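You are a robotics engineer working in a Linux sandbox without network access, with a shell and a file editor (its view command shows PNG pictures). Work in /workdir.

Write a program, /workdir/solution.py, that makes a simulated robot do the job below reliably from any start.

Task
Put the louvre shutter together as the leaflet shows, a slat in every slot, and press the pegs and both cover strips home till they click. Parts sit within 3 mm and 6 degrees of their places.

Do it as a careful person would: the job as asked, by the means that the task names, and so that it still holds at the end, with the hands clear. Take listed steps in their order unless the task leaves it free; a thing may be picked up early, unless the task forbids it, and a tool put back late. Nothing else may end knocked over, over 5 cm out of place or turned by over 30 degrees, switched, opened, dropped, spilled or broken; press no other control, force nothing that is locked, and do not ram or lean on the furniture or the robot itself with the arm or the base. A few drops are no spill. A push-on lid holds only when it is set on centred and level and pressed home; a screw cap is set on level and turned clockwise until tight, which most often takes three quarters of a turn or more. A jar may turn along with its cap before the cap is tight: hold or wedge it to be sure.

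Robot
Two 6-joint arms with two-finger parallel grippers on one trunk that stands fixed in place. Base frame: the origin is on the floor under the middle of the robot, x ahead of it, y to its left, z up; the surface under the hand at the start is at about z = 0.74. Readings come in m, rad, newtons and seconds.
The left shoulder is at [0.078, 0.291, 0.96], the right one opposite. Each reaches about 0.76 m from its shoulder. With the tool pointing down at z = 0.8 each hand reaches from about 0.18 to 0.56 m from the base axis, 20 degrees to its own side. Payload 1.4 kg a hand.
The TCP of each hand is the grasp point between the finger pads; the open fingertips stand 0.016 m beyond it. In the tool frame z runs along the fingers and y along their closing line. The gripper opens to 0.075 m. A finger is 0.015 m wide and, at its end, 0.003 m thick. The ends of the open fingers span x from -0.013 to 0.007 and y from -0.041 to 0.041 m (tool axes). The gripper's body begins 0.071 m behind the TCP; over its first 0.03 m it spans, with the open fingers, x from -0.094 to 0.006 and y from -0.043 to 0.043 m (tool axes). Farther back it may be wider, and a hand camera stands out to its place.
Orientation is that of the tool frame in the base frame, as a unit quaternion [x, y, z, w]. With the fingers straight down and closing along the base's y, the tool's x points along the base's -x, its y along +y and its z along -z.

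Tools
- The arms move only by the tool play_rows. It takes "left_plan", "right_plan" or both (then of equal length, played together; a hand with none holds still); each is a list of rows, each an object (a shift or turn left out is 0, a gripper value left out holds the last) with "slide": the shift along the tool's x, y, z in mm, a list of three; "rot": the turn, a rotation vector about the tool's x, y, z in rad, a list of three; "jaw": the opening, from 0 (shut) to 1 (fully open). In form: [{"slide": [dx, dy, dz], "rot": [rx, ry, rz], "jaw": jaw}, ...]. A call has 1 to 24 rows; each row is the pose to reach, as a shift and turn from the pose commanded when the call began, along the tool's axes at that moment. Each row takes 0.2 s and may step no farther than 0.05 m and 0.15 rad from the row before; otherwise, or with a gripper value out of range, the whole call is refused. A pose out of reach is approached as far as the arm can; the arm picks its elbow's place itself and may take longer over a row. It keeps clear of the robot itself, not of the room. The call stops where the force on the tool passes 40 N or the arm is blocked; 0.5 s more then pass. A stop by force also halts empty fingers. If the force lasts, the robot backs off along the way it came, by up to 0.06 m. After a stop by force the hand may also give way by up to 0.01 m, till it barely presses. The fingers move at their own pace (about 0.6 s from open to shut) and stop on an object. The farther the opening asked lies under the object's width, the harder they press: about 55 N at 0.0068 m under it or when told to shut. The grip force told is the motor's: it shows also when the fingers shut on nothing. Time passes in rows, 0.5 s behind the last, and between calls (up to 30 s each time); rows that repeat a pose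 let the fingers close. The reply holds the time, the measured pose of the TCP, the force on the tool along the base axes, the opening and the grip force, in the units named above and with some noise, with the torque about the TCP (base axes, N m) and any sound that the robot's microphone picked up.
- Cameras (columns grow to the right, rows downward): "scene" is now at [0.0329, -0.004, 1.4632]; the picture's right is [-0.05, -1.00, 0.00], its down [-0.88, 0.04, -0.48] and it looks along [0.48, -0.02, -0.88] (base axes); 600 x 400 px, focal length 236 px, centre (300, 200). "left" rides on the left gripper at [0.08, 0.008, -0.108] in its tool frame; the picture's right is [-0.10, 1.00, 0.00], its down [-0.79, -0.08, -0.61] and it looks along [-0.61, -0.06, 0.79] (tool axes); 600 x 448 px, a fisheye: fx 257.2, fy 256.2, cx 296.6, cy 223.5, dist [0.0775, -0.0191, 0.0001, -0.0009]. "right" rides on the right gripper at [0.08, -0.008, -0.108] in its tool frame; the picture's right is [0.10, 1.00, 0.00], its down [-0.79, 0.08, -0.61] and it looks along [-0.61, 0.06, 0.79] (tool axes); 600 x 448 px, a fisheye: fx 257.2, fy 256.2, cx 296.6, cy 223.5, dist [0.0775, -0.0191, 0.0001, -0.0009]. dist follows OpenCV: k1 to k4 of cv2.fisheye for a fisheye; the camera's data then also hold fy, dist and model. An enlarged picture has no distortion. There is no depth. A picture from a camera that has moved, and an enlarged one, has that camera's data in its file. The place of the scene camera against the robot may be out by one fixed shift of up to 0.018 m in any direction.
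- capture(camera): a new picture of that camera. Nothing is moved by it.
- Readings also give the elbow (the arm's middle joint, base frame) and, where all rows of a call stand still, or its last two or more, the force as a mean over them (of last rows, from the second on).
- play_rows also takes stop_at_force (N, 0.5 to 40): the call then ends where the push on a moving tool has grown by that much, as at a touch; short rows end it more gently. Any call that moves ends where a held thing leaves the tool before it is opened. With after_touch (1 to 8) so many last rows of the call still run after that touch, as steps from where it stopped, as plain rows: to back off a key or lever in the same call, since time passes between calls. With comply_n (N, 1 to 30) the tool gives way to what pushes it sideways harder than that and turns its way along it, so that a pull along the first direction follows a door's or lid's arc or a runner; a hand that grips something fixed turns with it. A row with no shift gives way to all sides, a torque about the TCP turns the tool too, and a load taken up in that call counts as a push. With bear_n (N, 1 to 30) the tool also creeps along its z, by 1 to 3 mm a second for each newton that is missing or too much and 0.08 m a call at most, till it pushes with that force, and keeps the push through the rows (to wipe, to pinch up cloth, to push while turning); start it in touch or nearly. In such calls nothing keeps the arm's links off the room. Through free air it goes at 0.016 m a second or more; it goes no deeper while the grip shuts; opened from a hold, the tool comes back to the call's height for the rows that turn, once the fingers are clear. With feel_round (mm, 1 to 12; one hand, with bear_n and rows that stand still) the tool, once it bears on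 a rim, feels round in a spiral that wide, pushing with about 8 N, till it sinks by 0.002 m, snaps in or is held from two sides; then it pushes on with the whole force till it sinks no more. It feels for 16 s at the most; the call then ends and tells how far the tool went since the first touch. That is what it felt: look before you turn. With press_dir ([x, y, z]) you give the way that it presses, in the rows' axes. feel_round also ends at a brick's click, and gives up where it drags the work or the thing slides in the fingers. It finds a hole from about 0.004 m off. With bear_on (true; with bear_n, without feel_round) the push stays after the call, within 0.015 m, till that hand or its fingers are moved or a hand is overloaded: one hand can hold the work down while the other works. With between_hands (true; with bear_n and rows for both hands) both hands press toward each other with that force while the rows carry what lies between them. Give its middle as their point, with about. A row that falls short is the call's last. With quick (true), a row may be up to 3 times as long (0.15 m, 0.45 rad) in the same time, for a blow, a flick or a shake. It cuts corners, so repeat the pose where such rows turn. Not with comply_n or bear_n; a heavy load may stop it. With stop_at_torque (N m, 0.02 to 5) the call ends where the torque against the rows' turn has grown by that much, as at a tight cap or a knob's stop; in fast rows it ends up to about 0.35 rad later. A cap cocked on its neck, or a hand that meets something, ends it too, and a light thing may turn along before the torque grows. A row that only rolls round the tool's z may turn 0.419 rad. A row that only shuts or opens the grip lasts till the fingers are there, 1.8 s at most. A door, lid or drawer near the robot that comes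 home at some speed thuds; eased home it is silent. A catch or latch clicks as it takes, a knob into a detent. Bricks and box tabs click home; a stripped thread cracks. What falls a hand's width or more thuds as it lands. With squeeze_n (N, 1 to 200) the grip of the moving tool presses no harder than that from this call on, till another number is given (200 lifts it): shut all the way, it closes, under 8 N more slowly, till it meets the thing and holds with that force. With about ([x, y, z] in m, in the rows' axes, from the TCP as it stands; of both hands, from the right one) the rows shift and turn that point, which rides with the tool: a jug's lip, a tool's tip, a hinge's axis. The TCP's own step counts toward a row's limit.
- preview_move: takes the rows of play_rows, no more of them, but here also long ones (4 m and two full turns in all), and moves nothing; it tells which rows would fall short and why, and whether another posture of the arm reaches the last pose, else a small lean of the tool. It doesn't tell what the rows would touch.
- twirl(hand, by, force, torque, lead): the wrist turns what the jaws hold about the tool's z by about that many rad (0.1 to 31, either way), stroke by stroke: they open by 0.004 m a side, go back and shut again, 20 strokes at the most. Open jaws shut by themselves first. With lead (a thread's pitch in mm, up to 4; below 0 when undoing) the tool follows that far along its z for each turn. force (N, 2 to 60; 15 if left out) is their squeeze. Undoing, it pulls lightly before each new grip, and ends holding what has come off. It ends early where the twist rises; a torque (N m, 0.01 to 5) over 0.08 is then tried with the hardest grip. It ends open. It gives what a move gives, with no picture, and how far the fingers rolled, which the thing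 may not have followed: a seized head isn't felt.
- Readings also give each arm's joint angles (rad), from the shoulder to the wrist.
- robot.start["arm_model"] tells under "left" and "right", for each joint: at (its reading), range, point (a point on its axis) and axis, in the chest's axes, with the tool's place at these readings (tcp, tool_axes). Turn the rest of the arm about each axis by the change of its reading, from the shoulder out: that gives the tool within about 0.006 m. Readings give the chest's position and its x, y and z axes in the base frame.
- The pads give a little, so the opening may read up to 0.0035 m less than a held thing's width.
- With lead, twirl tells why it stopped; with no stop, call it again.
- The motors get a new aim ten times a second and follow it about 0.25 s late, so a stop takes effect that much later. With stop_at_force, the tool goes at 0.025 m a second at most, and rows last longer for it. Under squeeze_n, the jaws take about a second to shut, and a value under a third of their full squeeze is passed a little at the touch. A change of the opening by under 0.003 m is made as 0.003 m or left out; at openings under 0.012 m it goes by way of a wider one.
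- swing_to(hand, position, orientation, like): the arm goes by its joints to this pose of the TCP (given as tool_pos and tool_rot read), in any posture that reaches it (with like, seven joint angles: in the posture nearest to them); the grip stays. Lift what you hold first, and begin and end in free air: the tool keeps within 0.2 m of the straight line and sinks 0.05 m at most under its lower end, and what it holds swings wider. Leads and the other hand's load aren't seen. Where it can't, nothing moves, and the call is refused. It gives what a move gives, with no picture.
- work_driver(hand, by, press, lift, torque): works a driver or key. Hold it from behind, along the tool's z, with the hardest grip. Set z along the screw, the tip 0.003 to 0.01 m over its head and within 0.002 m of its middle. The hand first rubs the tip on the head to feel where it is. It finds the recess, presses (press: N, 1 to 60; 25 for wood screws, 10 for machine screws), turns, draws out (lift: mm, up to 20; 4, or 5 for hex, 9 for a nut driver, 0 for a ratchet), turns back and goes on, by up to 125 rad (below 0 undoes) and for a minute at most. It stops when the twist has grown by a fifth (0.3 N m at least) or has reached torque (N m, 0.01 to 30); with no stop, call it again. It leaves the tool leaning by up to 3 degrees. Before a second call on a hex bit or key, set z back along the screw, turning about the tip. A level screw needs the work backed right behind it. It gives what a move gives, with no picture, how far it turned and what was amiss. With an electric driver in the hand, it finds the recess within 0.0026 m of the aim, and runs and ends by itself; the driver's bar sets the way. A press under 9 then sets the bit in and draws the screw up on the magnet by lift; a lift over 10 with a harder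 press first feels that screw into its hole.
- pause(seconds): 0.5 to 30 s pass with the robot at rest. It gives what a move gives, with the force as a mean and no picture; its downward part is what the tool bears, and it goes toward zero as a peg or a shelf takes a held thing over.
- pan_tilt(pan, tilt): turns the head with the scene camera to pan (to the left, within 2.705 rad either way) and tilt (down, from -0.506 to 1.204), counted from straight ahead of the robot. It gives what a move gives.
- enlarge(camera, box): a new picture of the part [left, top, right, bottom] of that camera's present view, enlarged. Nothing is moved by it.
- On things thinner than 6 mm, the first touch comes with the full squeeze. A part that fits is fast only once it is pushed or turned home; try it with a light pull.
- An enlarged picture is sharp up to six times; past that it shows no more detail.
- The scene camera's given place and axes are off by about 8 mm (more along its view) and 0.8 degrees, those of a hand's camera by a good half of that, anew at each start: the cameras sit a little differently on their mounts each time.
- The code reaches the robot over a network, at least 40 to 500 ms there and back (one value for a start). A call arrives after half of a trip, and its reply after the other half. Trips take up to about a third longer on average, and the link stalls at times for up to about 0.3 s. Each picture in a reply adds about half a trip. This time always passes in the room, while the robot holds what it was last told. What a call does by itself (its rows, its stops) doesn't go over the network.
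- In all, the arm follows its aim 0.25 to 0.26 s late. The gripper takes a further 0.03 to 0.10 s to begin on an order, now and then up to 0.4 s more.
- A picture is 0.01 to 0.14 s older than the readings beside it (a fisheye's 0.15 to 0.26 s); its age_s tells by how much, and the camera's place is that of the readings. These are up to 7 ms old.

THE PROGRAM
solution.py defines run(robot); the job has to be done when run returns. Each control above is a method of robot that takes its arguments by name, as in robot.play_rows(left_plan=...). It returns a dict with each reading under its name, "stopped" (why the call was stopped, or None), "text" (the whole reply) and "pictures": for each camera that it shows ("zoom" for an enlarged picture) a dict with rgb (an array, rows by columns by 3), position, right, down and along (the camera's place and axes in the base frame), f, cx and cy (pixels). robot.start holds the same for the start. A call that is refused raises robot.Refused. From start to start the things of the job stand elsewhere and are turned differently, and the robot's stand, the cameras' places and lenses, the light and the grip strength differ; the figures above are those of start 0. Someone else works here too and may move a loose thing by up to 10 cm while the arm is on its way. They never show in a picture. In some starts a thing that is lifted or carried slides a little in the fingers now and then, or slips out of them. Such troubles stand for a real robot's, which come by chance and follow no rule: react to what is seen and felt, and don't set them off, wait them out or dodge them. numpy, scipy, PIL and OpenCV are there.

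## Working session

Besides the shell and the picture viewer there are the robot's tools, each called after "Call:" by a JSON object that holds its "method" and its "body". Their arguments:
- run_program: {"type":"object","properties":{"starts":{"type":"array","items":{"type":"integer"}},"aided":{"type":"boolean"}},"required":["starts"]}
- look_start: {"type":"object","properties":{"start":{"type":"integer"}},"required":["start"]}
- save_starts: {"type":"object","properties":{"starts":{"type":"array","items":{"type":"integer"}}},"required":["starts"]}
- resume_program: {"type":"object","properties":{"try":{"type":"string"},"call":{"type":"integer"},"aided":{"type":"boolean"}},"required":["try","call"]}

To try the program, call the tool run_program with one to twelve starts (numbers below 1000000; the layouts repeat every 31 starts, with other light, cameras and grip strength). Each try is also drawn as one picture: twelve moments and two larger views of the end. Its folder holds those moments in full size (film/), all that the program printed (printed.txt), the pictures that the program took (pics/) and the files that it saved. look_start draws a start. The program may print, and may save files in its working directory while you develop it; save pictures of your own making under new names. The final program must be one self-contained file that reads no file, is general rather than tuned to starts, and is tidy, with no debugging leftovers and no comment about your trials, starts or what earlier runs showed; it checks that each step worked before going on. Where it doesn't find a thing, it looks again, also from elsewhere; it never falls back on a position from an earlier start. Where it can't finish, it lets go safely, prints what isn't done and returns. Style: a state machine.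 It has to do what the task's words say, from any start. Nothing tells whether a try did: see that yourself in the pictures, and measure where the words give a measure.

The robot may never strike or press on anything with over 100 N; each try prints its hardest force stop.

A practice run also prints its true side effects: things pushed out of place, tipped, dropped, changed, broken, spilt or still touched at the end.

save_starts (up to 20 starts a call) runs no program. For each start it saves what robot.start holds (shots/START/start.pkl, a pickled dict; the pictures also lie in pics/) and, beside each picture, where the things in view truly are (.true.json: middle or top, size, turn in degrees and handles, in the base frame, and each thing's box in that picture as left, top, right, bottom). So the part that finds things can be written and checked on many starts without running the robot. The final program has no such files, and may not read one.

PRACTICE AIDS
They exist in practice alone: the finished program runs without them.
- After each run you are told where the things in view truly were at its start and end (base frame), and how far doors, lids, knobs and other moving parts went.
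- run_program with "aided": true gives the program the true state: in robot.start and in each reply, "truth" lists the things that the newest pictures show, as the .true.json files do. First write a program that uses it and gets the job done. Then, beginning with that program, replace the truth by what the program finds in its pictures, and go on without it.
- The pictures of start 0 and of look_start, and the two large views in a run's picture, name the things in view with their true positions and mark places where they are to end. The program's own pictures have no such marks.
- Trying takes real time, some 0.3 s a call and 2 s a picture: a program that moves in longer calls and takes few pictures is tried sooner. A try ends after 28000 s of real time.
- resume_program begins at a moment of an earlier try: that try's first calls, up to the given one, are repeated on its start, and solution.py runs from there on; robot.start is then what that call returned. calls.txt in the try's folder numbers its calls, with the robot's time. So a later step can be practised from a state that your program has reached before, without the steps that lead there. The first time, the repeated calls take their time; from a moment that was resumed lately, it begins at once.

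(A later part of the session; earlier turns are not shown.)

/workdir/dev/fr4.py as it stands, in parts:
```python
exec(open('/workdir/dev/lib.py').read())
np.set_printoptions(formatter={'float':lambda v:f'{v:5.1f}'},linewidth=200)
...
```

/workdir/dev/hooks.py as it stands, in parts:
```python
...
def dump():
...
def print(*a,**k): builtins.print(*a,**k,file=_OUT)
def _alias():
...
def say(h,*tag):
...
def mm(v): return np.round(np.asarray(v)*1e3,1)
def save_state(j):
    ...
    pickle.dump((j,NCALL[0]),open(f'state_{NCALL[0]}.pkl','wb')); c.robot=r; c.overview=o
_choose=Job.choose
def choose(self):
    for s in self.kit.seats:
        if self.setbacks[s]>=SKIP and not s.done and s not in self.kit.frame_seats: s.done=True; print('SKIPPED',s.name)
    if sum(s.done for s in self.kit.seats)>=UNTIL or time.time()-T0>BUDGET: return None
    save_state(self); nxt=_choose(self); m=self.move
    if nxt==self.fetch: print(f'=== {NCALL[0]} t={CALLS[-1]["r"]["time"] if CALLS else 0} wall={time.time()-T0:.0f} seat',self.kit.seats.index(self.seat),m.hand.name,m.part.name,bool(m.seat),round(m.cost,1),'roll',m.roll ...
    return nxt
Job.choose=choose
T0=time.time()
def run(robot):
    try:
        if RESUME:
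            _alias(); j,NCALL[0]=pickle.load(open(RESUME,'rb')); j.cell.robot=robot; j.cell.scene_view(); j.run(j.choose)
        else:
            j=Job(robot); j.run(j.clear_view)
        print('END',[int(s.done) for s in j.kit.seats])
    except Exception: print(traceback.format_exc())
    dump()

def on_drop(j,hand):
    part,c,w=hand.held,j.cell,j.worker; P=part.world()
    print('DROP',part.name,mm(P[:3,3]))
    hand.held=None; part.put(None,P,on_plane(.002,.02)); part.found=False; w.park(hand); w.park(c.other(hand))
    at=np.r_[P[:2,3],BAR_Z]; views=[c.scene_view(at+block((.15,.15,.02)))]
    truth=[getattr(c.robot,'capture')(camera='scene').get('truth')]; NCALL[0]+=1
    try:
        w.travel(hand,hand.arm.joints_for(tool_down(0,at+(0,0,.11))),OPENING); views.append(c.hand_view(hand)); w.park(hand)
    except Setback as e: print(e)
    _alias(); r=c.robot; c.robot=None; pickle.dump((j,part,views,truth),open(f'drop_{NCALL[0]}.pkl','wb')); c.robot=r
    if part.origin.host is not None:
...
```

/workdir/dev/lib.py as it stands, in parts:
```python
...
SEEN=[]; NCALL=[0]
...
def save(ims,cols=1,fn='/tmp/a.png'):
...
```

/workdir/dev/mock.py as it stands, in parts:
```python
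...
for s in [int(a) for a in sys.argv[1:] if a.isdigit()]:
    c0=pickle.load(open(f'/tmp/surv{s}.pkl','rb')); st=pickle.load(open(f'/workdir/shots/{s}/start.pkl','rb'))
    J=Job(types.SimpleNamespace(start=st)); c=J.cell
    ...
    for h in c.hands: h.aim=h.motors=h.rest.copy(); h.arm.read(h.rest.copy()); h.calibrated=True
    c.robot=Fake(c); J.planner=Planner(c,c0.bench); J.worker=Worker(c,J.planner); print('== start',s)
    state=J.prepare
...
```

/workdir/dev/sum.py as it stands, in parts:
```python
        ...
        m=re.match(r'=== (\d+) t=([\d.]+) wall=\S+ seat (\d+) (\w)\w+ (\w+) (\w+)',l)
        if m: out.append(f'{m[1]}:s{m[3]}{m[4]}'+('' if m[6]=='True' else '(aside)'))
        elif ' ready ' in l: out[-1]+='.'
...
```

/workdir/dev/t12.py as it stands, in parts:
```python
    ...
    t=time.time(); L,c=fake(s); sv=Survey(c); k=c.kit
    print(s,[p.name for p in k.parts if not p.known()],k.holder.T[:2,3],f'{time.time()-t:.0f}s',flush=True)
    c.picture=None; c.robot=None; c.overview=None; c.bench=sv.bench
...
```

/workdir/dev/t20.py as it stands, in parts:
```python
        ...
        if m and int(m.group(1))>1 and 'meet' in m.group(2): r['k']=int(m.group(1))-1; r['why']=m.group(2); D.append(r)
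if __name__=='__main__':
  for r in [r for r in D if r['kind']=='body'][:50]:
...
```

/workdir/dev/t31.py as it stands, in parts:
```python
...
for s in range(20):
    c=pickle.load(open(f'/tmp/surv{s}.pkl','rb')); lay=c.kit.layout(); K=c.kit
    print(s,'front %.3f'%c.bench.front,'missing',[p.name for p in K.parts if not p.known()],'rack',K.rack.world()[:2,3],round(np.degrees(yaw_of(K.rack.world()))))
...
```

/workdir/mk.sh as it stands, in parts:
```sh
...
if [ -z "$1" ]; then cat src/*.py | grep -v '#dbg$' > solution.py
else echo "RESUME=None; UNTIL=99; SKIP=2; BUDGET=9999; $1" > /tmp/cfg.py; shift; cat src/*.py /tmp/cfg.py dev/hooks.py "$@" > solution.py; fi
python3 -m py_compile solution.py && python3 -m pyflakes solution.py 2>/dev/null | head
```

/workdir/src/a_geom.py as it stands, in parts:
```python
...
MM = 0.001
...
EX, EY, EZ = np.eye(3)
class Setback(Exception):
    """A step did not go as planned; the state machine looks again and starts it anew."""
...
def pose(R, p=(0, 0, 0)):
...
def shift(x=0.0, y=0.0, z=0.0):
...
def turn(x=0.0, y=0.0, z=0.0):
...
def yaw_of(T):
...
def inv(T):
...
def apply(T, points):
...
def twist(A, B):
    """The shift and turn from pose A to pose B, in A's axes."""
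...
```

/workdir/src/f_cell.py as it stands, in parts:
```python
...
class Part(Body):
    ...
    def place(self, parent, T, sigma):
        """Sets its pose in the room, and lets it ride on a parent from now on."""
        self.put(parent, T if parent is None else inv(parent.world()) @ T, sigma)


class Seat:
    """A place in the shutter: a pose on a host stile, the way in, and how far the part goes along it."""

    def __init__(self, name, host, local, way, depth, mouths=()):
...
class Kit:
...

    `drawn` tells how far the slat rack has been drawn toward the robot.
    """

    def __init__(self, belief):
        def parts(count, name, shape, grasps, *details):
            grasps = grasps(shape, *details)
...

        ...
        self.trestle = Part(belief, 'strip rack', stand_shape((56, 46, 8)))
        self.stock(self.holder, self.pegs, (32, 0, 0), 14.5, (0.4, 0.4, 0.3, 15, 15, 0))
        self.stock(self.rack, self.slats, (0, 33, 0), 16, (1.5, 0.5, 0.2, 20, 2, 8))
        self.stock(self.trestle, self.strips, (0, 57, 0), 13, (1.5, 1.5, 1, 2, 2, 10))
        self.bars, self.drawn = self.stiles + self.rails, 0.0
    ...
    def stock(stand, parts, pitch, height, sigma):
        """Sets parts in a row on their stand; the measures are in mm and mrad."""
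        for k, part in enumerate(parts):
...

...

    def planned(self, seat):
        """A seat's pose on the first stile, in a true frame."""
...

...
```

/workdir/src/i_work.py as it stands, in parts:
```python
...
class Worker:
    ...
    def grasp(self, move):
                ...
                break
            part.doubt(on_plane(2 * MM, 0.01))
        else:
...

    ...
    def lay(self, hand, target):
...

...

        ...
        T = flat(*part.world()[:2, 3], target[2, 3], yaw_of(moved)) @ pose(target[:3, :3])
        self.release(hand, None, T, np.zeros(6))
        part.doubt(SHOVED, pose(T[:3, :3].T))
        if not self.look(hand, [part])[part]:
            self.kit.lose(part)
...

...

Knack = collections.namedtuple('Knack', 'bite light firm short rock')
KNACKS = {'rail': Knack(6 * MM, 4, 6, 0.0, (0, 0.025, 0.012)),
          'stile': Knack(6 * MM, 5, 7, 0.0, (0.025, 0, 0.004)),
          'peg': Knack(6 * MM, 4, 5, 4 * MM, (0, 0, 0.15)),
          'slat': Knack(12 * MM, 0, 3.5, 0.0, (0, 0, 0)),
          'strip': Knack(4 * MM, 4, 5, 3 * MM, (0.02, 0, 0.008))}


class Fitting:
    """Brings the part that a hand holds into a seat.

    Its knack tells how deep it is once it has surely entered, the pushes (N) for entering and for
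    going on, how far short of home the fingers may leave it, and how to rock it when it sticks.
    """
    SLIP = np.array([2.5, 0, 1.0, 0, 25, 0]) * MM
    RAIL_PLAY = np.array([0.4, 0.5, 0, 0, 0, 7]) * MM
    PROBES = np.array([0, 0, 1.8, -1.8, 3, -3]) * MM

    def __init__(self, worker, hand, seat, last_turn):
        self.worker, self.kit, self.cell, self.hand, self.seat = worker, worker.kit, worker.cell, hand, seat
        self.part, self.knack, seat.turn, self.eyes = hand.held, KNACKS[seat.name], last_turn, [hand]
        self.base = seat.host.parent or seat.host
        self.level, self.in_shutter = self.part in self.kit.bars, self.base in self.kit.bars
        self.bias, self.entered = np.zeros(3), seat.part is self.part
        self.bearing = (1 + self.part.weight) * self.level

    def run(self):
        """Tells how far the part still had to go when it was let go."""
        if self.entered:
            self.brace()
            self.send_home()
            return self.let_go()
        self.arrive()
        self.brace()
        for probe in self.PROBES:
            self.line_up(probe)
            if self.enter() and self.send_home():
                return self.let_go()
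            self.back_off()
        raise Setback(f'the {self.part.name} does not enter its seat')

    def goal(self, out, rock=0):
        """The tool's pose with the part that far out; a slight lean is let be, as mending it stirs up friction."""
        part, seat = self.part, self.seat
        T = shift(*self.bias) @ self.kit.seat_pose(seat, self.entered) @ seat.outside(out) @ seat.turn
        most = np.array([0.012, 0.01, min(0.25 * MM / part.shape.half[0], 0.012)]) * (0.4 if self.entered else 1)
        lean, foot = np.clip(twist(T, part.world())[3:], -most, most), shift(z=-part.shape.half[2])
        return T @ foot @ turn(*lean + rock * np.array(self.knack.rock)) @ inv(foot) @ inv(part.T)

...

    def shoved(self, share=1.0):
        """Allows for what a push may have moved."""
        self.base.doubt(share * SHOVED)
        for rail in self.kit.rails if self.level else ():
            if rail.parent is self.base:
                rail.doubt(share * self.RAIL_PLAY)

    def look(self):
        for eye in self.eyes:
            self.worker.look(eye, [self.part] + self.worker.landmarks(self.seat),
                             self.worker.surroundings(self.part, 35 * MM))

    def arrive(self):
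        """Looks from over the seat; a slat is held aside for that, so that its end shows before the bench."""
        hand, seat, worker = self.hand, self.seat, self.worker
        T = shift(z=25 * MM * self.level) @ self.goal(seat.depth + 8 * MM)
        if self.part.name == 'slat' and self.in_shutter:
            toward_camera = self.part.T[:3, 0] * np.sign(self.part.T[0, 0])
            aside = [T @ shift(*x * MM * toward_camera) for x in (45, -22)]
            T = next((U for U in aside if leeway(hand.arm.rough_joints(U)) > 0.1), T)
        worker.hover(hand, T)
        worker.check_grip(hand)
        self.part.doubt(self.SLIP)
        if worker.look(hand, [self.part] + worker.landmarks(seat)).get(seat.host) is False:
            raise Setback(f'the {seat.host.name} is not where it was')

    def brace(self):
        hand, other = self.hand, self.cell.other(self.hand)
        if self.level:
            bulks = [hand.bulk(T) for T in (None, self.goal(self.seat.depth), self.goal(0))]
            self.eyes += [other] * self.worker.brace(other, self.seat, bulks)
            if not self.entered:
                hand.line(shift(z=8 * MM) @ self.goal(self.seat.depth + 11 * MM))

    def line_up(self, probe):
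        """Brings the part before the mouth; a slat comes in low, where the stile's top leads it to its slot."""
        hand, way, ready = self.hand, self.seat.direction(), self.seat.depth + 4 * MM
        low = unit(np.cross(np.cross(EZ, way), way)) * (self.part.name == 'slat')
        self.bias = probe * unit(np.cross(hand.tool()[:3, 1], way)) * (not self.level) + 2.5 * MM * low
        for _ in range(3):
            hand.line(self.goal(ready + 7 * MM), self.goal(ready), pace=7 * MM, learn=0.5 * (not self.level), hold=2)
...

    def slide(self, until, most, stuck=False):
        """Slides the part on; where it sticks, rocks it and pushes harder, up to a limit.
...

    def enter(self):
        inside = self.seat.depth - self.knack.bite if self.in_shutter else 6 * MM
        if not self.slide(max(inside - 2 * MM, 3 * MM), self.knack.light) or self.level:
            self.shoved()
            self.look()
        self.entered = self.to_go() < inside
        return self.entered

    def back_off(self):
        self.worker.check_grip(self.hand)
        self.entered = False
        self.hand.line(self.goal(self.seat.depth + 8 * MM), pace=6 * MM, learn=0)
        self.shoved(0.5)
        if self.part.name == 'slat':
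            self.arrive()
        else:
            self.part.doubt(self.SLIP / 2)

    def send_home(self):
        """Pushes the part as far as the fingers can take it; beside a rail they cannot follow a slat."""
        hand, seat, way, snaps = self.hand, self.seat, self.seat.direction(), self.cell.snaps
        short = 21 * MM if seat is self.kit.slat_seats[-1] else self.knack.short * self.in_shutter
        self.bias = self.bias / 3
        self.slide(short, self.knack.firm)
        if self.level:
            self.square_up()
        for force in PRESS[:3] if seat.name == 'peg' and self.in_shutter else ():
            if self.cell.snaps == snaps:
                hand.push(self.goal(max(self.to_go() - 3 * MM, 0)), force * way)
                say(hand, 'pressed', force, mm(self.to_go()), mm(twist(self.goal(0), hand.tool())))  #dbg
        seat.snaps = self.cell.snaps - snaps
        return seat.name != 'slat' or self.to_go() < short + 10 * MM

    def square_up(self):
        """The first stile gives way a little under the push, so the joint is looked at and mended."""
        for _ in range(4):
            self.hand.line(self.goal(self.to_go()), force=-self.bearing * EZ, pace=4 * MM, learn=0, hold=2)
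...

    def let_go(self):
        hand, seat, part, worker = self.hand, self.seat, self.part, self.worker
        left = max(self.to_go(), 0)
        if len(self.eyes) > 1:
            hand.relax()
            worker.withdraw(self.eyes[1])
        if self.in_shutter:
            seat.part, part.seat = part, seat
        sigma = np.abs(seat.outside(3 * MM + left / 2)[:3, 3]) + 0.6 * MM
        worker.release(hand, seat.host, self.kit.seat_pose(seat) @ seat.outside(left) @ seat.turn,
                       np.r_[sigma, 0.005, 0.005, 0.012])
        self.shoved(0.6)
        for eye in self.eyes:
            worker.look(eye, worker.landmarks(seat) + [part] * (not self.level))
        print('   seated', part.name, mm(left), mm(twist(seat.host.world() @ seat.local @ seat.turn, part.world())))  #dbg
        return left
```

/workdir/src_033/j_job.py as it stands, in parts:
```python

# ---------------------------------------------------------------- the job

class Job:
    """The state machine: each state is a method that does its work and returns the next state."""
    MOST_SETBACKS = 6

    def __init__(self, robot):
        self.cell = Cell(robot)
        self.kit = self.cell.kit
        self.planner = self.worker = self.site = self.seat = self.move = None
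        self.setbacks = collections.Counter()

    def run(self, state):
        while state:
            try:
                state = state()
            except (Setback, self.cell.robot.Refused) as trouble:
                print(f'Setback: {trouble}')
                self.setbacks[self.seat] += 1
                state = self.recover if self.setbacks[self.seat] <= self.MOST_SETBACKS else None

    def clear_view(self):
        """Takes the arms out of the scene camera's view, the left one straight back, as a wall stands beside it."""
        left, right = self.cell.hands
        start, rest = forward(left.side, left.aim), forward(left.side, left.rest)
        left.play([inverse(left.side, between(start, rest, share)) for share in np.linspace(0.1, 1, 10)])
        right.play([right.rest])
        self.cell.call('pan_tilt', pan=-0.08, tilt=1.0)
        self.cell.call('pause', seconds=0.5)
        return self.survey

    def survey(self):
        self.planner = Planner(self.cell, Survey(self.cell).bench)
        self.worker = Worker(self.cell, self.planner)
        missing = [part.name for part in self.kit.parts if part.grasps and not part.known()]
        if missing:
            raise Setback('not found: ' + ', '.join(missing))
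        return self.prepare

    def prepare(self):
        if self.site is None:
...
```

```bash
cd /workdir; python3 - <<'E'
def sub(fn,a,b,count=1):
    s=open(fn).read(); assert a in s,(fn,a); open(fn,'w').write(s.replace(a,b,count))
def span(fn,a,b,new):
    s=open(fn).read(); i=s.index(a); j=s.index(b,i) if b else len(s); open(fn,'w').write(s[:i]+new+s[j:])
f='src/f_cell.py'
sub(f,'''        self.put(parent, T if parent is None else inv(parent.world()) @ T, sigma)
''','''        self.put(parent, T if parent is None else inv(parent.world()) @ T, sigma)

    def shoved(self, sigma):
        """Allows for its having moved along and about the room's axes."""
        self.doubt(sigma, pose(self.world()[:3, :3].T))
''')
sub(f,'''    `drawn` tells how far the slat rack has been drawn toward the robot.
    """
''','''    `drawn` tells how far the slat rack has been drawn toward the robot.
    """
    IN_HOLDER, IN_RACK, ON_TRESTLE = np.array([(0.4, 0.4, 0.3, 15, 15, 0), (1.5, 0.5, 0.2, 20, 2, 8),
                                               (1.5, 1.5, 1, 2, 2, 10)]) * MM
''')
sub(f,"14.5, (0.4, 0.4, 0.3, 15, 15, 0))","14.5, self.IN_HOLDER)")
sub(f,"16, (1.5, 0.5, 0.2, 20, 2, 8))","16, self.IN_RACK)")
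sub(f,"13, (1.5, 1.5, 1, 2, 2, 10))","13, self.ON_TRESTLE)")
span(f,'''        """Sets parts in a row on their stand; the measures''','    def planned(','''        """Sets parts in a row on their stand; pitch and height are in mm."""
        for k, part in enumerate(parts):
            place = np.array(pitch) * (k - (len(parts) - 1) / 2) + height * EZ
            part.put(stand, shift(*place * MM), sigma)
            part.found, part.origin = True, (stand, part.T)

    def carried_by(self, parent):
        return [part for part in self.parts if part.parent is parent]

    def lose(self, part):
        """Notes that a part has to be searched for; the frame's bars are only ever lost together."""
        if part.seat and part not in self.bars:
            part.seat.vacate()
        if not part.seat:
            part.place(None, part.world(), on_plane(4 * MM, 0.03))
            part.found = False

''')
f='src/i_work.py'
sub(f,'''        self.release(hand, None, T, np.zeros(6))
        part.doubt(SHOVED, pose(T[:3, :3].T))
''','''        self.release(hand, None, T, np.zeros(6))
        part.shoved(SHOVED)
''')
sub('src/g_survey.py',"part.doubt(on_plane(2 * MM, 0.01))","part.shoved(on_plane(2 * MM, 0.01))")
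span(f,"Knack = ","    def goal(self, out, rock=0):",'''Knack = collections.namedtuple('Knack', 'bite light firm short rock')
KNACKS = {'rail': Knack(6 * MM, 4, 6, 0.0, (0, 0.025, 0.012)),
          'stile': Knack(6 * MM, 5, 7, 0.0, (0.025, 0, 0.004)),
          'peg': Knack(6 * MM, 4, 5, 4 * MM, (0, 0, 0.15)),
          'slat': Knack(10 * MM, 0, 3.5, 0.0, (0, 0, 0)),
          'strip': Knack(5.5 * MM, 4, 5, 3 * MM, (0.02, 0, 0.008))}


class Fitting:
    """Brings the part that a hand holds into a seat.

    Its knack tells how deep it is once it has surely entered, the pushes (N) for entering and for
    going on, how far short of home the fingers may leave it, and how to rock it when it sticks.
    """
    RAIL_PLAY = np.array([0.4, 0.5, 0, 0, 0, 7]) * MM
    PROBES = np.array([0, 0, 0, 1.8, -1.8, 3.5, -3.5]) * MM

    def __init__(self, worker, move):
        self.worker, self.kit, self.cell = worker, worker.kit, worker.cell
        self.hand, self.seat, self.part = move.hand, move.seat, move.part
        self.knack, self.eyes, self.bias = KNACKS[self.part.name], [self.hand], np.zeros(3)
        self.level = self.part in self.kit.bars
        self.bearing = (1 + self.part.weight) * self.level
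        ends = self.part.grasps.turns
        off = inv(self.kit.seat_pose(self.seat)) @ (self.part.world() if self.part.seat else move.target)
        self.seat.turn = ends[(ends * off).sum((1, 2)).argmax()]

    def run(self):
        if self.part.seat:
            self.brace()
            self.send_home()
            return self.let_go()
        self.arrive()
        self.brace()
        for attempt, probe in enumerate(self.PROBES):
            self.line_up(probe)
            if self.enter() and self.send_home():
                return self.let_go()
            self.back_off(second_opinion=attempt > 0)
        raise Setback(f'the {self.part.name} does not enter its seat')

''')
sub(f,'''        part, seat = self.part, self.seat
        T = shift(*self.bias) @ self.kit.seat_pose(seat, self.entered) @ seat.outside(out) @ seat.turn
        most = np.array([0.012, 0.01, min(0.25 * MM / part.shape.half[0], 0.012)]) * (0.4 if self.entered else 1)
''','''        part, seat = self.part, self.seat
        T = shift(*self.bias) @ self.kit.seat_pose(seat, bool(part.seat)) @ seat.outside(out) @ seat.turn
        most = np.array([0.012, 0.01, min(0.25 * MM / part.shape.half[0], 0.012)]) * (0.4 if part.seat else 1)
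''')
span(f,'    def shoved(self, share=1.0):','    def slide(self','''    def shoved(self, share=1.0):
        """Allows for what a push may have moved."""
        first = self.kit.stiles[0]
        first.doubt(share * SHOVED)
        for rail in self.kit.rails if self.level else ():
            if rail.parent is first:
                rail.doubt(share * self.RAIL_PLAY)

    def landmarks(self):
        return [bar for bar in self.worker.landmarks(self.seat) if bar is not self.part]

    def look(self):
        for eye in self.eyes:
            self.worker.look(eye, [self.part] + self.landmarks(), self.worker.surroundings(self.part, 35 * MM))

    def viewpoint(self, T):
        """The tool pose nearest to T, across the stiles, where the held part's near end shows before the bench."""
        hand, part, across = self.hand, self.part, self.seat.host.world()[:3, 1]
        box = block(part.shape.half)
        end = apply(part.T, box[box[:, 0] * part.T[0, 0] > 0])
        wood = [(p.shape, U) for p, U in self.kit.layout(part).items() if {'slat'} != {p.name, part.name} <= PALE]
        for aside in sorted(np.arange(-60, 61, 5) * MM, key=abs):
            U = shift(*aside * across) @ T
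            eye = apply(U, hand.mount[:3, 3])
            rays = unit(apply(U, end) - eye)
            if (leeway(hand.arm.rough_joints(U)) > 0.1
                    and all(np.isinf(first_hit(eye, rays, shape, W, 6 * MM)).all() for shape, W in wood)):
                return U
        return T

    def arrive(self, second_opinion=False):
        """Looks at the part and its seat from a little above it, on request with the scene camera as well."""
        hand, seat, worker = self.hand, self.seat, self.worker
        q = raised(hand.arm.joints_for(shift(z=25 * MM * self.level) @ self.goal(seat.depth + 8 * MM)), HOVER)
        if self.part.name in ('slat', 'strip'):
            q = hand.arm.joints_for(self.viewpoint(hand.arm.pose_at(q)))
        worker.travel(hand, q)
        if worker.find_held(hand, self.cell.hand_view(hand), self.landmarks())[seat.host] is False:
            raise Setback(f'the {seat.host.name} is not where it was')
        if second_opinion:
            view = self.cell.scene_view(apply(self.part.world(), block(self.part.shape.half + 30 * MM)))
            worker.find_held(hand, view, self.landmarks())

    def brace(self):
        hand, other = self.hand, self.cell.other(self.hand)
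        if self.level:
            bulks = [hand.bulk(T) for T in (None, self.goal(self.seat.depth), self.goal(0))]
            self.eyes += [other] * self.worker.brace(other, self.seat, bulks)
            if not self.part.seat:
                hand.line(shift(z=8 * MM) @ self.goal(self.seat.depth + 11 * MM))

    def line_up(self, probe):
        """Brings the part before the mouth; a slat comes in a little low, where its slot's floor guides it."""
        hand, way, slat = self.hand, self.seat.direction(), self.part.name == 'slat'
        ready, low = self.seat.depth + (6 if slat else 4) * MM, unit(np.cross(np.cross(EZ, way), way)) * slat
        self.bias = probe * unit(np.cross(hand.tool()[:3, 1], way)) * (not self.level) + 0.6 * MM * low
        for _ in range(3):
            hand.line(self.goal(ready + 7 * MM), self.goal(ready), pace=7 * MM, learn=0.5 * (not self.level), hold=2)
            self.look()
            say(hand, 'ready', mm(twist(self.goal(ready), hand.tool())))  #dbg
            miss = (hand.tool() - self.goal(ready))[:3, 3] * (1, 1, not self.level)
            if norm(np.cross(miss, way)) < (1.6 if slat else 1.3) * MM:
                break
        hand.way_out = [self.goal(ready), shift(z=25 * MM) @ self.goal(ready)]

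''')
span(f,'    def enter(self):','    def square_up(self):','''    def enter(self):
        inside = self.seat.depth - self.knack.bite
        if not self.slide(max(inside - 2 * MM, 3 * MM), self.knack.light) or self.level:
            self.shoved()
            self.look()
        if self.to_go() < inside:
            self.seat.fill(self.part)
        return self.to_go() < inside

    def back_off(self, second_opinion):
        self.worker.check_grip(self.hand)
        if self.part.seat:
            self.seat.vacate()
        self.hand.line(self.goal(self.seat.depth + 8 * MM), pace=6 * MM, learn=0)
        self.shoved(0.5)
        if self.level or (self.part.name == 'peg' and not second_opinion):
            self.hand.doubt_grip(SLID / 2)
        else:
            self.arrive(second_opinion)

    def send_home(self):
        """Pushes the part as far as the fingers can take it; beside a rail they cannot follow a slat."""
        hand, seat, way, snaps = self.hand, self.seat, self.seat.direction(), self.cell.snaps
        short = 21 * MM if seat is self.kit.slat_seats[-1] else self.knack.short
        self.bias = self.bias / 3
        self.slide(short, self.knack.firm)
        if self.level:
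            self.square_up()
        for force in PRESS[:4] if seat.name == 'peg' else ():
            if self.cell.snaps == snaps:
                hand.push(self.goal(max(self.to_go() - 3 * MM, 0)), force * way)
                say(hand, 'pressed', force, mm(self.to_go()), mm(twist(self.goal(0), hand.tool())))  #dbg
        seat.snaps += self.cell.snaps - snaps
        return seat.name != 'slat' or self.to_go() < short + 10 * MM

''')
span(f,'    def let_go(self):',None,'''    def let_go(self):
        hand, seat, part, worker = self.hand, self.seat, self.part, self.worker
        left = self.to_go()
        if len(self.eyes) > 1:
            hand.relax()
            worker.withdraw(self.eyes[1])
        worker.release(hand, seat.host, part.world(), SHOVED)
        worker.settle(seat, left)
        self.shoved(0.6)
        seen = [worker.look(eye, self.landmarks() + [part])[part] for eye in self.eyes]
        print('   seated', part.name, mm(left), mm(twist(seat.host.world() @ seat.local @ seat.turn, part.world())))  #dbg
        if False in seen and True not in seen and not seat.snaps:
            self.kit.lose(part)
            raise Setback(f'the {part.name} is not seen in its seat')
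''')
open('src/j_job.py','w').write('''

# ---------------------------------------------------------------- the job

class Job:
    """The state machine: each state is a method that does its work and returns the next state."""
    MOST_SETBACKS = 7
    TAMPS = {'peg': [(0, PRESS)] * 5, 'slat': [(0, (2, 3, 4)), (0, (3, 5, 7))],
             'strip': [(0, PRESS[:3]), (0, PRESS[:4]), (40 * MM, PRESS[:4]), (-40 * MM, PRESS[:4]), (0, PRESS)]}

    def __init__(self, robot):
        self.cell = Cell(robot)
        self.kit, self.hands = self.cell.kit, self.cell.hands
        self.planner = self.worker = self.site = self.seat = self.move = None
        self.setbacks = collections.Counter()

    def run(self, state):
        while state:
            try:
                state = state()
            except (Setback, self.cell.robot.Refused, np.linalg.LinAlgError) as trouble:
                print(f'Setback: {trouble}')
                self.setbacks[self.seat] += 1
                state = self.recover if self.setbacks[self.seat] <= self.MOST_SETBACKS else None

    def clear_view(self):
        """Takes the arms out of the scene camera's view, the left one straight back, as a wall stands beside it."""
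        left, right = self.hands
        start, rest = forward(left.side, left.aim), forward(left.side, left.rest)
        left.play([inverse(left.side, between(start, rest, share)) for share in np.linspace(0.1, 1, 10)])
        right.play([right.rest])
        self.cell.call('pan_tilt', pan=-0.08, tilt=1.0)
        self.cell.call('pause', seconds=0.5)
        return self.survey

    def survey(self):
        self.planner = Planner(self.cell, Survey(self.cell).bench)
        self.worker = Worker(self.cell, self.planner)
        return self.search

    def search(self):
        missing = [part.name for part in self.kit.parts if part.grasps and not part.known()]
        if missing:
            raise Setback('not found: ' + ', '.join(missing))
        return self.prepare

    def prepare(self):
        if self.site is None:
            self.site = self.planner.choose_site()
        for hand in self.hands:
            if not hand.calibrated:
                self.worker.calibrate(hand)
                self.worker.park(hand)
        return self.choose

    def choose(self):
        self.seat = seat = next((seat for seat in self.kit.seats if not seat.done), None)
        if seat is None:
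            return None
        if seat.part:
            return self.inspect
        if self.kit.seats[0].part:
            self.site = self.kit.stiles[0].world()
        hand = next((hand for hand in self.hands if hand.held), None)
        if hand:
            self.move = self.planner.going_on(hand, self.kit.layout(hand.held), self.site, seat)
        else:
            self.move = self.planner.next_move(self.kit.layout(), self.site, seat)
        return self.begin

    def begin(self):
        if not self.move:
            raise Setback(f'no hand can bring a {self.seat.name} to its place')
        self.worker.park(self.cell.other(self.move.hand))
        if self.move.skill in ('lay', 'insert') and not self.move.hand.held:
            self.worker.fetch(self.move)
        return getattr(self, self.move.skill)

    def rake(self):
        self.worker.rake(self.move)
        return self.choose

    def draw(self):
        self.worker.draw(self.move)
        return self.choose

    def lay(self):
        move = self.move
        self.worker.lay(move.hand, move.target)
        if move.seat:
            move.seat.fill(move.part)
        return self.choose

    def insert(self):
        Fitting(self.worker, self.move).run()
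        return self.choose

    def inspect(self):
        """Judges how a part sits: it is done, or its joint has to be mended, or it has to be pressed home."""
        seat, part = self.seat, self.seat.part
        gap, skew = self.kit.to_go(seat, part), self.kit.skew(seat, part)
        print('   inspect', part.name, mm(gap), mm(skew), seat.snaps, seat.presses)  #dbg
        if part not in self.kit.bars:
            seat.done = gap < 2.5 * MM if part.name == 'slat' else seat.snaps > 0
            return self.choose if seat.done else self.press_home
        seat.done, seat.presses = seat.presses > 1 or (gap < 1.5 * MM and skew < 0.012), seat.presses + 1
        return self.choose if seat.done else self.mend(seat)

    def mend(self, seat):
        """Plans to take a bar where it sits and push it home once more."""
        self.move = self.planner.transfer(seat.part, self.kit.layout(), self.kit.seat_pose(seat), seat)
        return self.begin if self.move else self.choose

    def press_home(self):
        """A peg that stays far out meets a joint that is not shut; a slat or strip that does so has missed its seat."""
        seat, tamps = self.seat, self.TAMPS[self.seat.name]
        most_proud = {'peg': np.inf, 'slat': 30 * MM, 'strip': 4.5 * MM}[seat.name]
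        proud = self.worker.tamp(seat, *tamps[min(seat.presses, len(tamps) - 1)], most_proud)
        seat.presses += 1
        home = proud < 3 * MM if seat.name == 'slat' else proud < 1.3 * MM and seat.presses >= len(tamps)
        seat.done = home or seat.snaps > 0
        if seat.done:
            return self.choose
        if seat.name == 'peg' and seat.presses == 2:
            return self.mend(self.kit.frame_seats[-1])
        if seat.presses < len(tamps) and proud < most_proud:
            return self.choose
        if seat.name != 'peg':
            self.kit.lose(seat.part)
        raise Setback(f'the {seat.name} does not go home')

    def recover(self):
        """Frees the hands and parks them. What has entered its seat is left there; a bar is laid back."""
        hands = sorted(self.hands, key=lambda hand: not hand.held) if self.worker else []
        for hand in hands:
            part = hand.held
            if part and part.seat:
                proud = self.kit.to_go(part.seat, part)
                self.worker.release(hand, part.seat.host, part.world(), SHOVED)
                self.worker.settle(part.seat, proud)
            elif part and not hand.holds():
                hand.held = None
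                self.kit.lose(part)
                on_drop(self, hand, part)  #dbg
            self.worker.withdraw(hand)
        for hand in reversed(hands):
            if hand.held in self.kit.bars:
                self.worker.lay(hand, hand.held.origin[1])
            self.worker.park(hand)
        return self.survey


def run(robot):
    job = Job(robot)
    job.run(job.clear_view)
''')
f='dev/hooks.py'
span(f,'_choose=Job.choose','T0=time.time()','''_choose=Job.choose
def choose(self):
    for s in self.kit.seats:
        if self.setbacks[s]>=SKIP and not s.done and s not in self.kit.frame_seats and not any(h.held for h in self.hands): s.done=True; print('SKIPPED',s.name)
    n=sum(s.done for s in self.kit.seats)
    if n in (17,19) and n not in REVIEWED: REVIEWED.append(n); review(self)
    if n>=UNTIL or time.time()-T0>BUDGET: return None
    seat=next((s for s in self.kit.seats if not s.done),None)
    if seat and not seat.part: save_state(self)
    return _choose(self)
Job.choose=choose
REVIEWED=[]
def review(j):
    for h in j.hands: j.worker.park(h)
    k=j.kit; v=j.cell.scene_view(apply(k.stiles[0].world()@FRAME_BOX[0],block(FRAME_BOX[1]))); k.stiles[0].doubt(SHOVED)
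    fits=[]
    for s in k.seats:
        if s.part:
            if s.name in('slat','peg','strip'): s.part.doubt(np.r_[0,0,2e-3,0,0.02*(s.name!='peg'),0])
            SEEN.clear(); j.cell.see(v,s.part); fits.append(SEEN[0]+f'>{k.to_go(s,s.part)*1e3:.1f}')
    print(NCALL[0],'REVIEW',*fits)
_begin=Job.begin
def begin(self):
    m=self.move
    if m:
        g=m.grasp; extra=('roll',g.roll,'taken',mm(g.taken[:3,3]),'lean',np.round(g.taken[:2,2],2)) if g else ('held',)
        print(f'=== {NCALL[0]} t={CALLS[-1]["r"]["time"] if CALLS else 0} wall={time.time()-T0:.0f} seat',self.kit.seats.index(self.seat),m.hand.name,m.part.name,'mend' if m.part.seat else m.skill+'!'*(m.skill=='lay' and not m.seat),round(m.cost,1),*extra)
    return _begin(self)
Job.begin=begin
''')
span(f,'def on_drop(',None,'''def on_drop(j,hand,part):
    print('DROP',part.name,mm(part.world()[:3,3]))
_search=Job.search
def search(j):
    c,w=j.cell,j.worker
    for part in j.kit.parts:
        if part.grasps and not part.found and part.origin:
            P=part.world(); at=np.r_[P[:2,3],BAR_Z]; views=[c.scene_view(at+block((.15,.15,.02)))]
            truth=[c.robot.capture(camera='scene').get('truth')]; NCALL[0]+=1
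            hand=j.move.hand
            try:
                w.travel(hand,hand.arm.joints_for(tool_down(0,at+(0,0,.11))),OPENING); views.append(c.hand_view(hand)); truth.append(c.robot.capture(camera=hand.name).get('truth')); NCALL[0]+=1; w.park(hand)
            except Setback as e: print(e)
            _alias(); r=c.robot; c.robot=None; pickle.dump((j,part,views,truth),open(f'drop_{NCALL[0]}.pkl','wb')); c.robot=r
            if part.origin[0] is not None:
                part.put(*part.origin,on_plane(.002,.02)); part.found=c.see(views[0],part,.7)
                print('RESCUE back in place',part.found)
                if not part.found:
                    part.put(None,shift(2,2,0),on_plane(.002,.02)); part.grasps=None; part.name='lost'; j.seat.done=True; print('SKIPPED',j.seat.name)
    return _search(j)
Job.search=search
''')
sub('dev/sum.py',"seat (\\d+) (\\w)\\w+ (\\w+) (\\w+)'","seat (\\d+) (\\w)\\w+ (\\w+) (\\S+)'")
sub('dev/sum.py',"('' if m[6]=='True' else '(aside)')","('' if m[6] in('insert','lay') else f'({m[6]})')")
E
./mk.sh 'BUDGET=3000'; sed -i 's/c=pickle.load(open(f.\/tmp\/surv{s}.pkl.,.rb.)); k=Kit(Belief());/c=pickle.load(open(f"\/tmp\/surv{s}.pkl","rb")); k=Kit(Belief());/' dev/t13.py; cat > dev/t13.py <<'E'
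exec(open('/workdir/dev/lib.py').read())
def picture_of(c,P,site,layout):
    im=np.zeros(GRID.shape[:2]+(3,),np.uint8); b=c.bench
    im[b.room>0]=(60,100,60); im[b.to_low==0]=(120,120,120); im[b.to_tall==0]=(200,60,60)
    for p,T in layout.items(): cv2.fillConvexPoly(im,outline(apply(T,block(p.shape.half))),(230,200,120) if p.grasps else (110,70,40))
    for p,T in layout.items():
        if p.grasps: cv2.fillConvexPoly(im,outline(apply(T,block(p.shape.half))),(230,200,120))
    if site is not None:
        for s in c.kit.frame_seats: cv2.polylines(im,[outline(apply(site@s.local,block(c.kit.suiting(s)[0].shape.half)))],True,(0,255,255) if s.depth else (255,0,255))
    return np.ascontiguousarray(im.transpose(1,0,2)[::-1,::-1])[60:]
def fresh(s):
    c0=pickle.load(open(f'/tmp/surv{s}.pkl','rb')); st=pickle.load(open(f'/workdir/shots/{s}/start.pkl','rb'))
    J=Job(types.SimpleNamespace(start=st)); c=J.cell
    for a,b in zip(J.kit.parts,c0.kit.parts): a.T,a.found=b.T,b.found
    for h in c.hands: h.aim=h.motors=h.rest.copy(); h.arm.read(h.rest.copy()); h.calibrated=True
    c.bench=c0.bench; J.planner=Planner(c,c0.bench); J.worker=Worker(c,J.planner); return J
if __name__=='__main__':
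  for s in map(int,sys.argv[1:]):
    J=fresh(s); c,P,K=J.cell,J.planner,J.kit; t=time.time(); lay=K.layout(); print('== start',s,'front %.3f left %.3f'%(c.bench.front,c.bench.left_edge))
    try: site=P.choose_site()
    except Setback as e: print('ERR',repr(e)); site=None
    cv2.imwrite(f'/tmp/site{s}.png',picture_of(c,P,site,lay)[...,::-1]); o=[]
    if site is not None:
        seats=list(K.seats)
        for _ in range(34):
            m=P.next_move(K.layout(),site,seats[0])
            if not m: o.append('FAIL:'+seats.pop(0).name)
            else:
                d=(m.target-m.part.world())[:3,3]
                o.append(f"{m.hand.name[0].upper()}{m.part.name[:2]}{'' if m.seat else '*'+m.skill+'(%d)'%(norm(d)*1e3*np.sign(d[0]))}:{m.cost:.1f}")
                if m.skill=='draw': K.rack.T=shift(*d)@K.rack.T; K.drawn-=d[0]
                else: m.part.place(None,m.target,np.zeros(6))
                if m.seat: seats.pop(0).fill(m.part)
            if not seats: break
    print(' '.join(o),f'{time.time()-t:.0f}s',flush=True)
E
(python3 dev/t13.py 12 13 15 1 3 5 7 9 0 2 | grep -v ^site > /tmp/o1 &  python3 dev/t13.py 10 16 18 14 4 6 8 11 19 | grep -v ^site > /tmp/o2; wait); cat /tmp/o1 /tmp/o2
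```

```text
== start 12 front 0.330 left 0.502
Rra*lay(-330):3.4 FAIL:stile Rra:4.8 Rra*lay(-220):3.5 FAIL:rail FAIL:stile Rpe:0.9 Rpe:1.9 Rpe:1.0 Rpe:2.2 Lsl*draw(-45):0.8 Lsl:2.2 Lsl*draw(44):0.8 Lsl:2.2 Lsl:1.8 Lsl:1.5 Lsl:1.4 Lsl:1.2 Lsl:1.2 Lsl:1.1 Lsl:1.1 Lst:1.6 Lst:2.0 27s
== start 13 front 0.284 left 0.384
Rra*rake(-30):2.0 Rra*lay(-284):2.6 Rst:1.9 Rra:4.5 Rra:4.0 Rst*lay(-364):4.3 Lst:1.9 Rpe:0.8 Rpe:1.2 Rpe:0.8 Rpe:1.5 Lsl*draw(-95):0.8 Lsl:2.3 Lsl:1.6 Lsl:1.4 Lsl*draw(94):0.8 Lsl:1.9 Lsl:1.4 Lsl:1.3 Lsl:1.2 Lsl:1.1 Lsl:1.1 Lst:1.7 Lst:5.9 25s
== start 15 front 0.330 left 0.438
Rst*rake(-29):1.9 Rra*lay(109):3.3 Lra*lay(-263):3.7 Rst:2.9 Lra:1.5 Rra:2.1 Rst*lay(-333):4.6 Lst:2.2 Rpe:0.9 Rpe:1.9 Rpe:0.9 Rpe:1.7 Lsl*draw(-115):0.9 Lsl:2.5 Lsl:2.2 Lsl:1.8 Lsl*draw(113):0.9 Lsl:2.2 Lsl:1.7 Lsl:1.6 Lsl:1.4 Lsl:1.2 Lsl:1.2 Lst:1.6 Lst:2.1 17s
== start 1 front 0.264 left 0.470
Rst*rake(-29):2.2 Rst:3.3 Lra:1.4 Rra:1.5 Rst:2.1 Rpe:0.9 Rpe:1.6 Rpe:0.8 Rpe:0.9 Lsl:1.9 Lsl:1.5 Lsl:1.3 Lsl:1.2 Lsl:1.2 Lsl:1.1 Lsl:1.1 Lsl:1.0 Lsl:1.0 Lst:1.5 Lst:1.7 23s
== start 3 front 0.250 left 0.506
Lst:1.4 Lra:2.2 Rra:3.0 Rst:2.4 Rpe:1.4 Rpe:2.2 Rpe:0.8 Rpe:0.9 Lsl*draw(-34):0.8 Lsl:1.8 Lsl*draw(34):0.8 Lsl:1.8 Lsl:1.4 Lsl:1.2 Lsl:1.1 Lsl:1.1 Lsl:1.1 Lsl:1.0 Lsl:1.0 Lst:1.3 Lst:1.4 19s
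== start 5 front 0.306 left 0.502
Rst:1.9 Lra:4.0 Rra:1.6 Rst*lay(-393):4.2 Lst:1.9 Rpe:1.2 Lpe:2.2 Rpe:0.8 Rpe:1.2 Lsl*draw(-35):0.8 Lsl:1.9 Lsl*draw(34):0.8 Lsl:1.9 Lsl:1.5 Lsl:1.3 Lsl:1.2 Lsl:1.2 Lsl:1.1 Lsl:1.1 Lsl:1.1 Lst:1.4 Lst:1.6 20s
== start 7 front 0.272 left 0.402
Rst:1.2 Lra:3.3 Rra:1.3 Rst:2.2 Rpe:0.9 Rpe:1.4 Rpe:0.7 Rpe:0.8 Lsl:2.3 Lsl:1.7 Lsl:1.6 Lsl:1.4 Lsl:1.3 Lsl:1.2 Lsl:1.1 Lsl:1.1 Lsl:1.1 Lst:1.4 Lst:1.8 14s
== start 9 front 0.320 left 0.456
Lra*lay(-132):3.6 Rst:3.8 Lra:1.6 Rra:1.7 Rst*lay(-189):4.6 Rst:2.6 Rpe:1.0 Rpe:1.9 Rpe:0.8 Rpe:1.0 Lsl*draw(-65):0.8 Lsl:2.3 Lsl:1.7 Lsl*draw(64):0.8 Lsl:2.0 Lsl:1.6 Lsl:1.4 Lsl:1.3 Lsl:1.2 Lsl:1.2 Lsl:1.1 Lst:1.5 Lst:2.1 18s
== start 0 front 0.174 left 0.458
Rst:3.0 Lra:1.6 Rra:1.3 Rst:2.2 Rpe:0.9 Rpe:1.5 Rpe:0.7 Rpe:0.8 Lsl:1.3 Lsl:1.2 Lsl:1.1 Lsl:1.1 Lsl:1.0 Lsl:1.0 Lsl:1.0 Lsl:1.0 Lsl:1.0 Lst:1.2 Lst:1.4 34s
== start 2 front 0.222 left 0.490
Rra*lay(303):2.5 Lst:2.5 Lra:1.6 Rra:1.2 Rst:2.5 Rpe:0.9 Lpe:1.8 Rpe:0.7 Rpe:0.9 Lsl:2.2 Lsl:1.7 Lsl:1.4 Lsl:1.2 Lsl:1.2 Lsl:1.1 Lsl:1.1 Lsl:1.0 Lsl:1.0 Lst:1.4 Lst:1.6 29s
== start 10 front 0.310 left 0.490
Rra*rake(-29):1.7 Rra*lay(-173):3.7 Rst:1.9 Lra:2.5 Rra:2.6 Rst:2.3 Rpe:1.5 Lpe:2.5 Rpe:0.8 Rpe:1.1 Lsl*draw(-115):0.8 Lsl:1.9 Lsl:1.4 Lsl:1.3 Lsl*draw(114):0.8 Lsl:1.9 Lsl:1.5 Lsl:1.3 Lsl:1.2 Lsl:1.2 Lsl:1.1 Lst:1.4 Lst:1.7 31s
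== start 16 front 0.320 left 0.394
Rst*rake(-29):1.7 Rst:2.6 Lra:2.0 Rra:1.6 Rst:2.4 Rpe:0.9 Rpe:1.4 Rpe:0.8 Rpe:1.0 Lsl*draw(-105):0.9 Lsl:2.8 Lsl:2.2 Lsl:1.9 Lsl*draw(104):0.9 Lsl:2.2 Lsl:1.7 Lsl:1.5 Lsl:1.4 Lsl:1.3 Lsl:1.2 Lst:1.6 Lst:2.4 21s
== start 18 front 0.326 left 0.496
Lra*lay(-222):3.6 Rst:2.1 Lra:2.1 Rra:3.8 FAIL:stile Rpe:1.5 Lpe:2.4 Rpe:1.1 Rpe:2.7 Lsl*draw(-74):0.9 Lsl:2.9 Lsl:2.3 Lsl*draw(72):0.9 Lsl:2.7 Lsl:2.1 Lsl:1.7 Lsl:1.5 Lsl:1.3 Lsl:1.2 Lsl:1.2 Lst:1.6 Lst:3.0 12s
== start 14 front 0.302 left 0.410
Rra*lay(366):2.7 Rst:2.8 Lra:2.2 Rra:2.5 Rst*lay(-377):4.7 Lst:1.8 Rpe:0.8 Rpe:1.4 Rpe:1.0 Rpe:2.2 Lsl*draw(-54):0.8 Lsl:2.6 Lsl:1.7 Lsl*draw(54):0.8 Lsl:1.9 Lsl:1.4 Lsl:1.3 Lsl:1.2 Lsl:1.1 Lsl:1.1 Lsl:1.0 Lst:1.7 Lst:1.9 22s
== start 4 front 0.298 left 0.500
Rst*lay(317):3.4 Lst:1.7 Rra:5.1 Rra:1.7 Rst:2.3 Rpe:1.1 Rpe:2.2 Rpe:0.8 Rpe:1.0 Lsl*draw(-25):0.8 Lsl:1.9 Lsl:1.5 Lsl:1.3 Lsl:1.2 Lsl:1.2 Lsl:1.1 Lsl:1.1 Lsl:1.1 Lsl:1.1 Lst:1.4 Lst:1.7 35s
== start 6 front 0.182 left 0.442
Rst:1.5 Lra:2.9 Rra:1.3 Rst:2.5 Rpe:0.8 Rpe:1.4 Rpe:0.7 Rpe:0.9 Lsl:1.4 Lsl:1.3 Lsl:1.2 Lsl:1.1 Lsl:1.1 Lsl:1.0 Lsl:1.0 Lsl:1.0 Lsl:1.0 Lst:1.3 Lst:1.7 18s
== start 8 front 0.226 left 0.458
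Rst:3.0 Lra:1.7 Rra:1.5 Rst:2.1 Rpe:0.9 Rpe:1.5 Rpe:0.7 Rpe:0.8 Lsl:1.7 Lsl:1.4 Lsl:1.2 Lsl:1.2 Lsl:1.1 Lsl:1.1 Lsl:1.0 Lsl:1.0 Lsl:1.0 Lst:1.3 Lst:1.5 18s
== start 11 front 0.272 left 0.438
Rst:2.7 Lra:1.7 Rra:1.6 Rst:2.9 Rpe:0.9 Rpe:1.8 Rpe:0.7 Rpe:1.0 Lsl:2.4 Lsl:1.9 Lsl:1.5 Lsl:1.4 Lsl:1.3 Lsl:1.2 Lsl:1.1 Lsl:1.1 Lsl:1.1 Lst:1.5 Lst:1.9 15s
== start 19 front 0.202 left 0.438
Rst:1.4 Lra:1.7 Rra:1.2 Rst:2.7 Rpe:0.8 Rpe:1.2 Rpe:0.7 Rpe:0.8 Lsl:1.5 Lsl:1.4 Lsl:1.3 Lsl:1.2 Lsl:1.1 Lsl:1.1 Lsl:1.0 Lsl:1.0 Lsl:1.0 Lst:1.3 Lst:1.7 24s
```

```bash
cd /workdir; cat > dev/t32.py <<'E'
exec(open('/workdir/dev/t13.py').read().split("if __name__")[0])
J=fresh(12); c,P,K=J.cell,J.planner,J.kit; lay=K.layout()
for b in K.bars: print(b.name,lay[b][:2,3],np.degrees(yaw_of(lay[b])).round(),P.is_far(b,lay[b]))
bar=K.stiles[0]; T=lay[bar]@turn(z=np.pi*(lay[bar][0,1]<0))
print('to_tall at far edge',c.bench.to_tall[cells(apply(T,[(0,.018,0),(0,.03,0)]))])
for h in c.hands:
  for roll in (.7,.8,.9,1.0,1.1):
    o=[]
    for x in (0,):
     for pitch in (0,-.2,.2,-.4,.4):
      for flip in (0,np.pi):
        U=T@shift(x,.018,.016)@turn(x=roll)@shift(y=.004)@turn(z=flip)@DOWN@turn(y=pitch); q=h.arm.rough_joints(U); l=leeway(q)
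        if l>0: o.append((pitch,round(flip),round(float(l),2),round(float(P.clearance(h,U[None],q[None],0.,lay,touched=[bar])[0])*1e3)))
    print(h.name,roll,o)
J=fresh(18); c,P,K=J.cell,J.planner,J.kit; lay=K.layout()
for b in K.bars: print(b.name,lay[b][:2,3],np.degrees(yaw_of(lay[b])).round(),P.is_far(b,lay[b]),[np.isfinite(P.taking(h,b,lay[b],lay)).sum() for h in c.hands],[np.isfinite(P.taking(h,b,lay[b])).sum() for h in c.hands])
site=P.choose_site()
a=picture_of(c,P,site,lay); save([a,cv2.imread('/tmp/site12.png')[...,::-1]],2)
E
python3 dev/t32.py
```

```text
stile [ 0.7069 -0.0056] -89.0 True
stile [ 0.6715 -0.3492] -5.0 False
rail [ 0.5781 -0.1958] 33.0 False
rail [ 0.4903 -0.047 ] 40.0 False
to_tall at far edge [0.0648 0.0528]
left 0.7 []
left 0.8 []
left 0.9 [(0.2, 3, 0.03, 20)]
left 1.0 [(0, 3, 0.09, 24), (0.2, 3, 0.14, 18), (-0.4, 0, 0.06, 23), (0.4, 3, 0.11, -2)]
left 1.1 [(0, 3, 0.15, 23), (-0.2, 3, 0.01, 24), (0.2, 3, 0.18, 16), (-0.4, 0, 0.13, 22), (0.4, 3, 0.16, -3)]
right 0.7 []
right 0.8 []
right 0.9 [(0.2, 0, 0.08, 18), (0.4, 0, 0.04, 0)]
right 1.0 [(0, 0, 0.13, 24), (0.2, 0, 0.16, 14), (-0.4, 3, 0.12, 21), (0.4, 0, 0.13, -2)]
right 1.1 [(0, 0, 0.18, 23), (-0.2, 0, 0.11, 24), (-0.2, 3, 0.03, 24), (0.2, 0, 0.2, 11), (-0.4, 3, 0.17, 14), (0.4, 0, 0.17, -3)]
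stile [ 0.5331 -0.0457] -19.0 False [np.int64(73), np.int64(106)] [np.int64(73), np.int64(106)]
stile [ 0.5067 -0.3503] 0.0 False [np.int64(0), np.int64(150)] [np.int64(0), np.int64(167)]
rail [0.4511 0.0828] -2.0 False [np.int64(88), np.int64(49)] [np.int64(104), np.int64(53)]
rail [ 0.6995 -0.2346] 171.0 False [np.int64(0), np.int64(16)] [np.int64(0), np.int64(16)]
site [ 0.551 -0.03 ] 110 0.017 17.8 176.4
```

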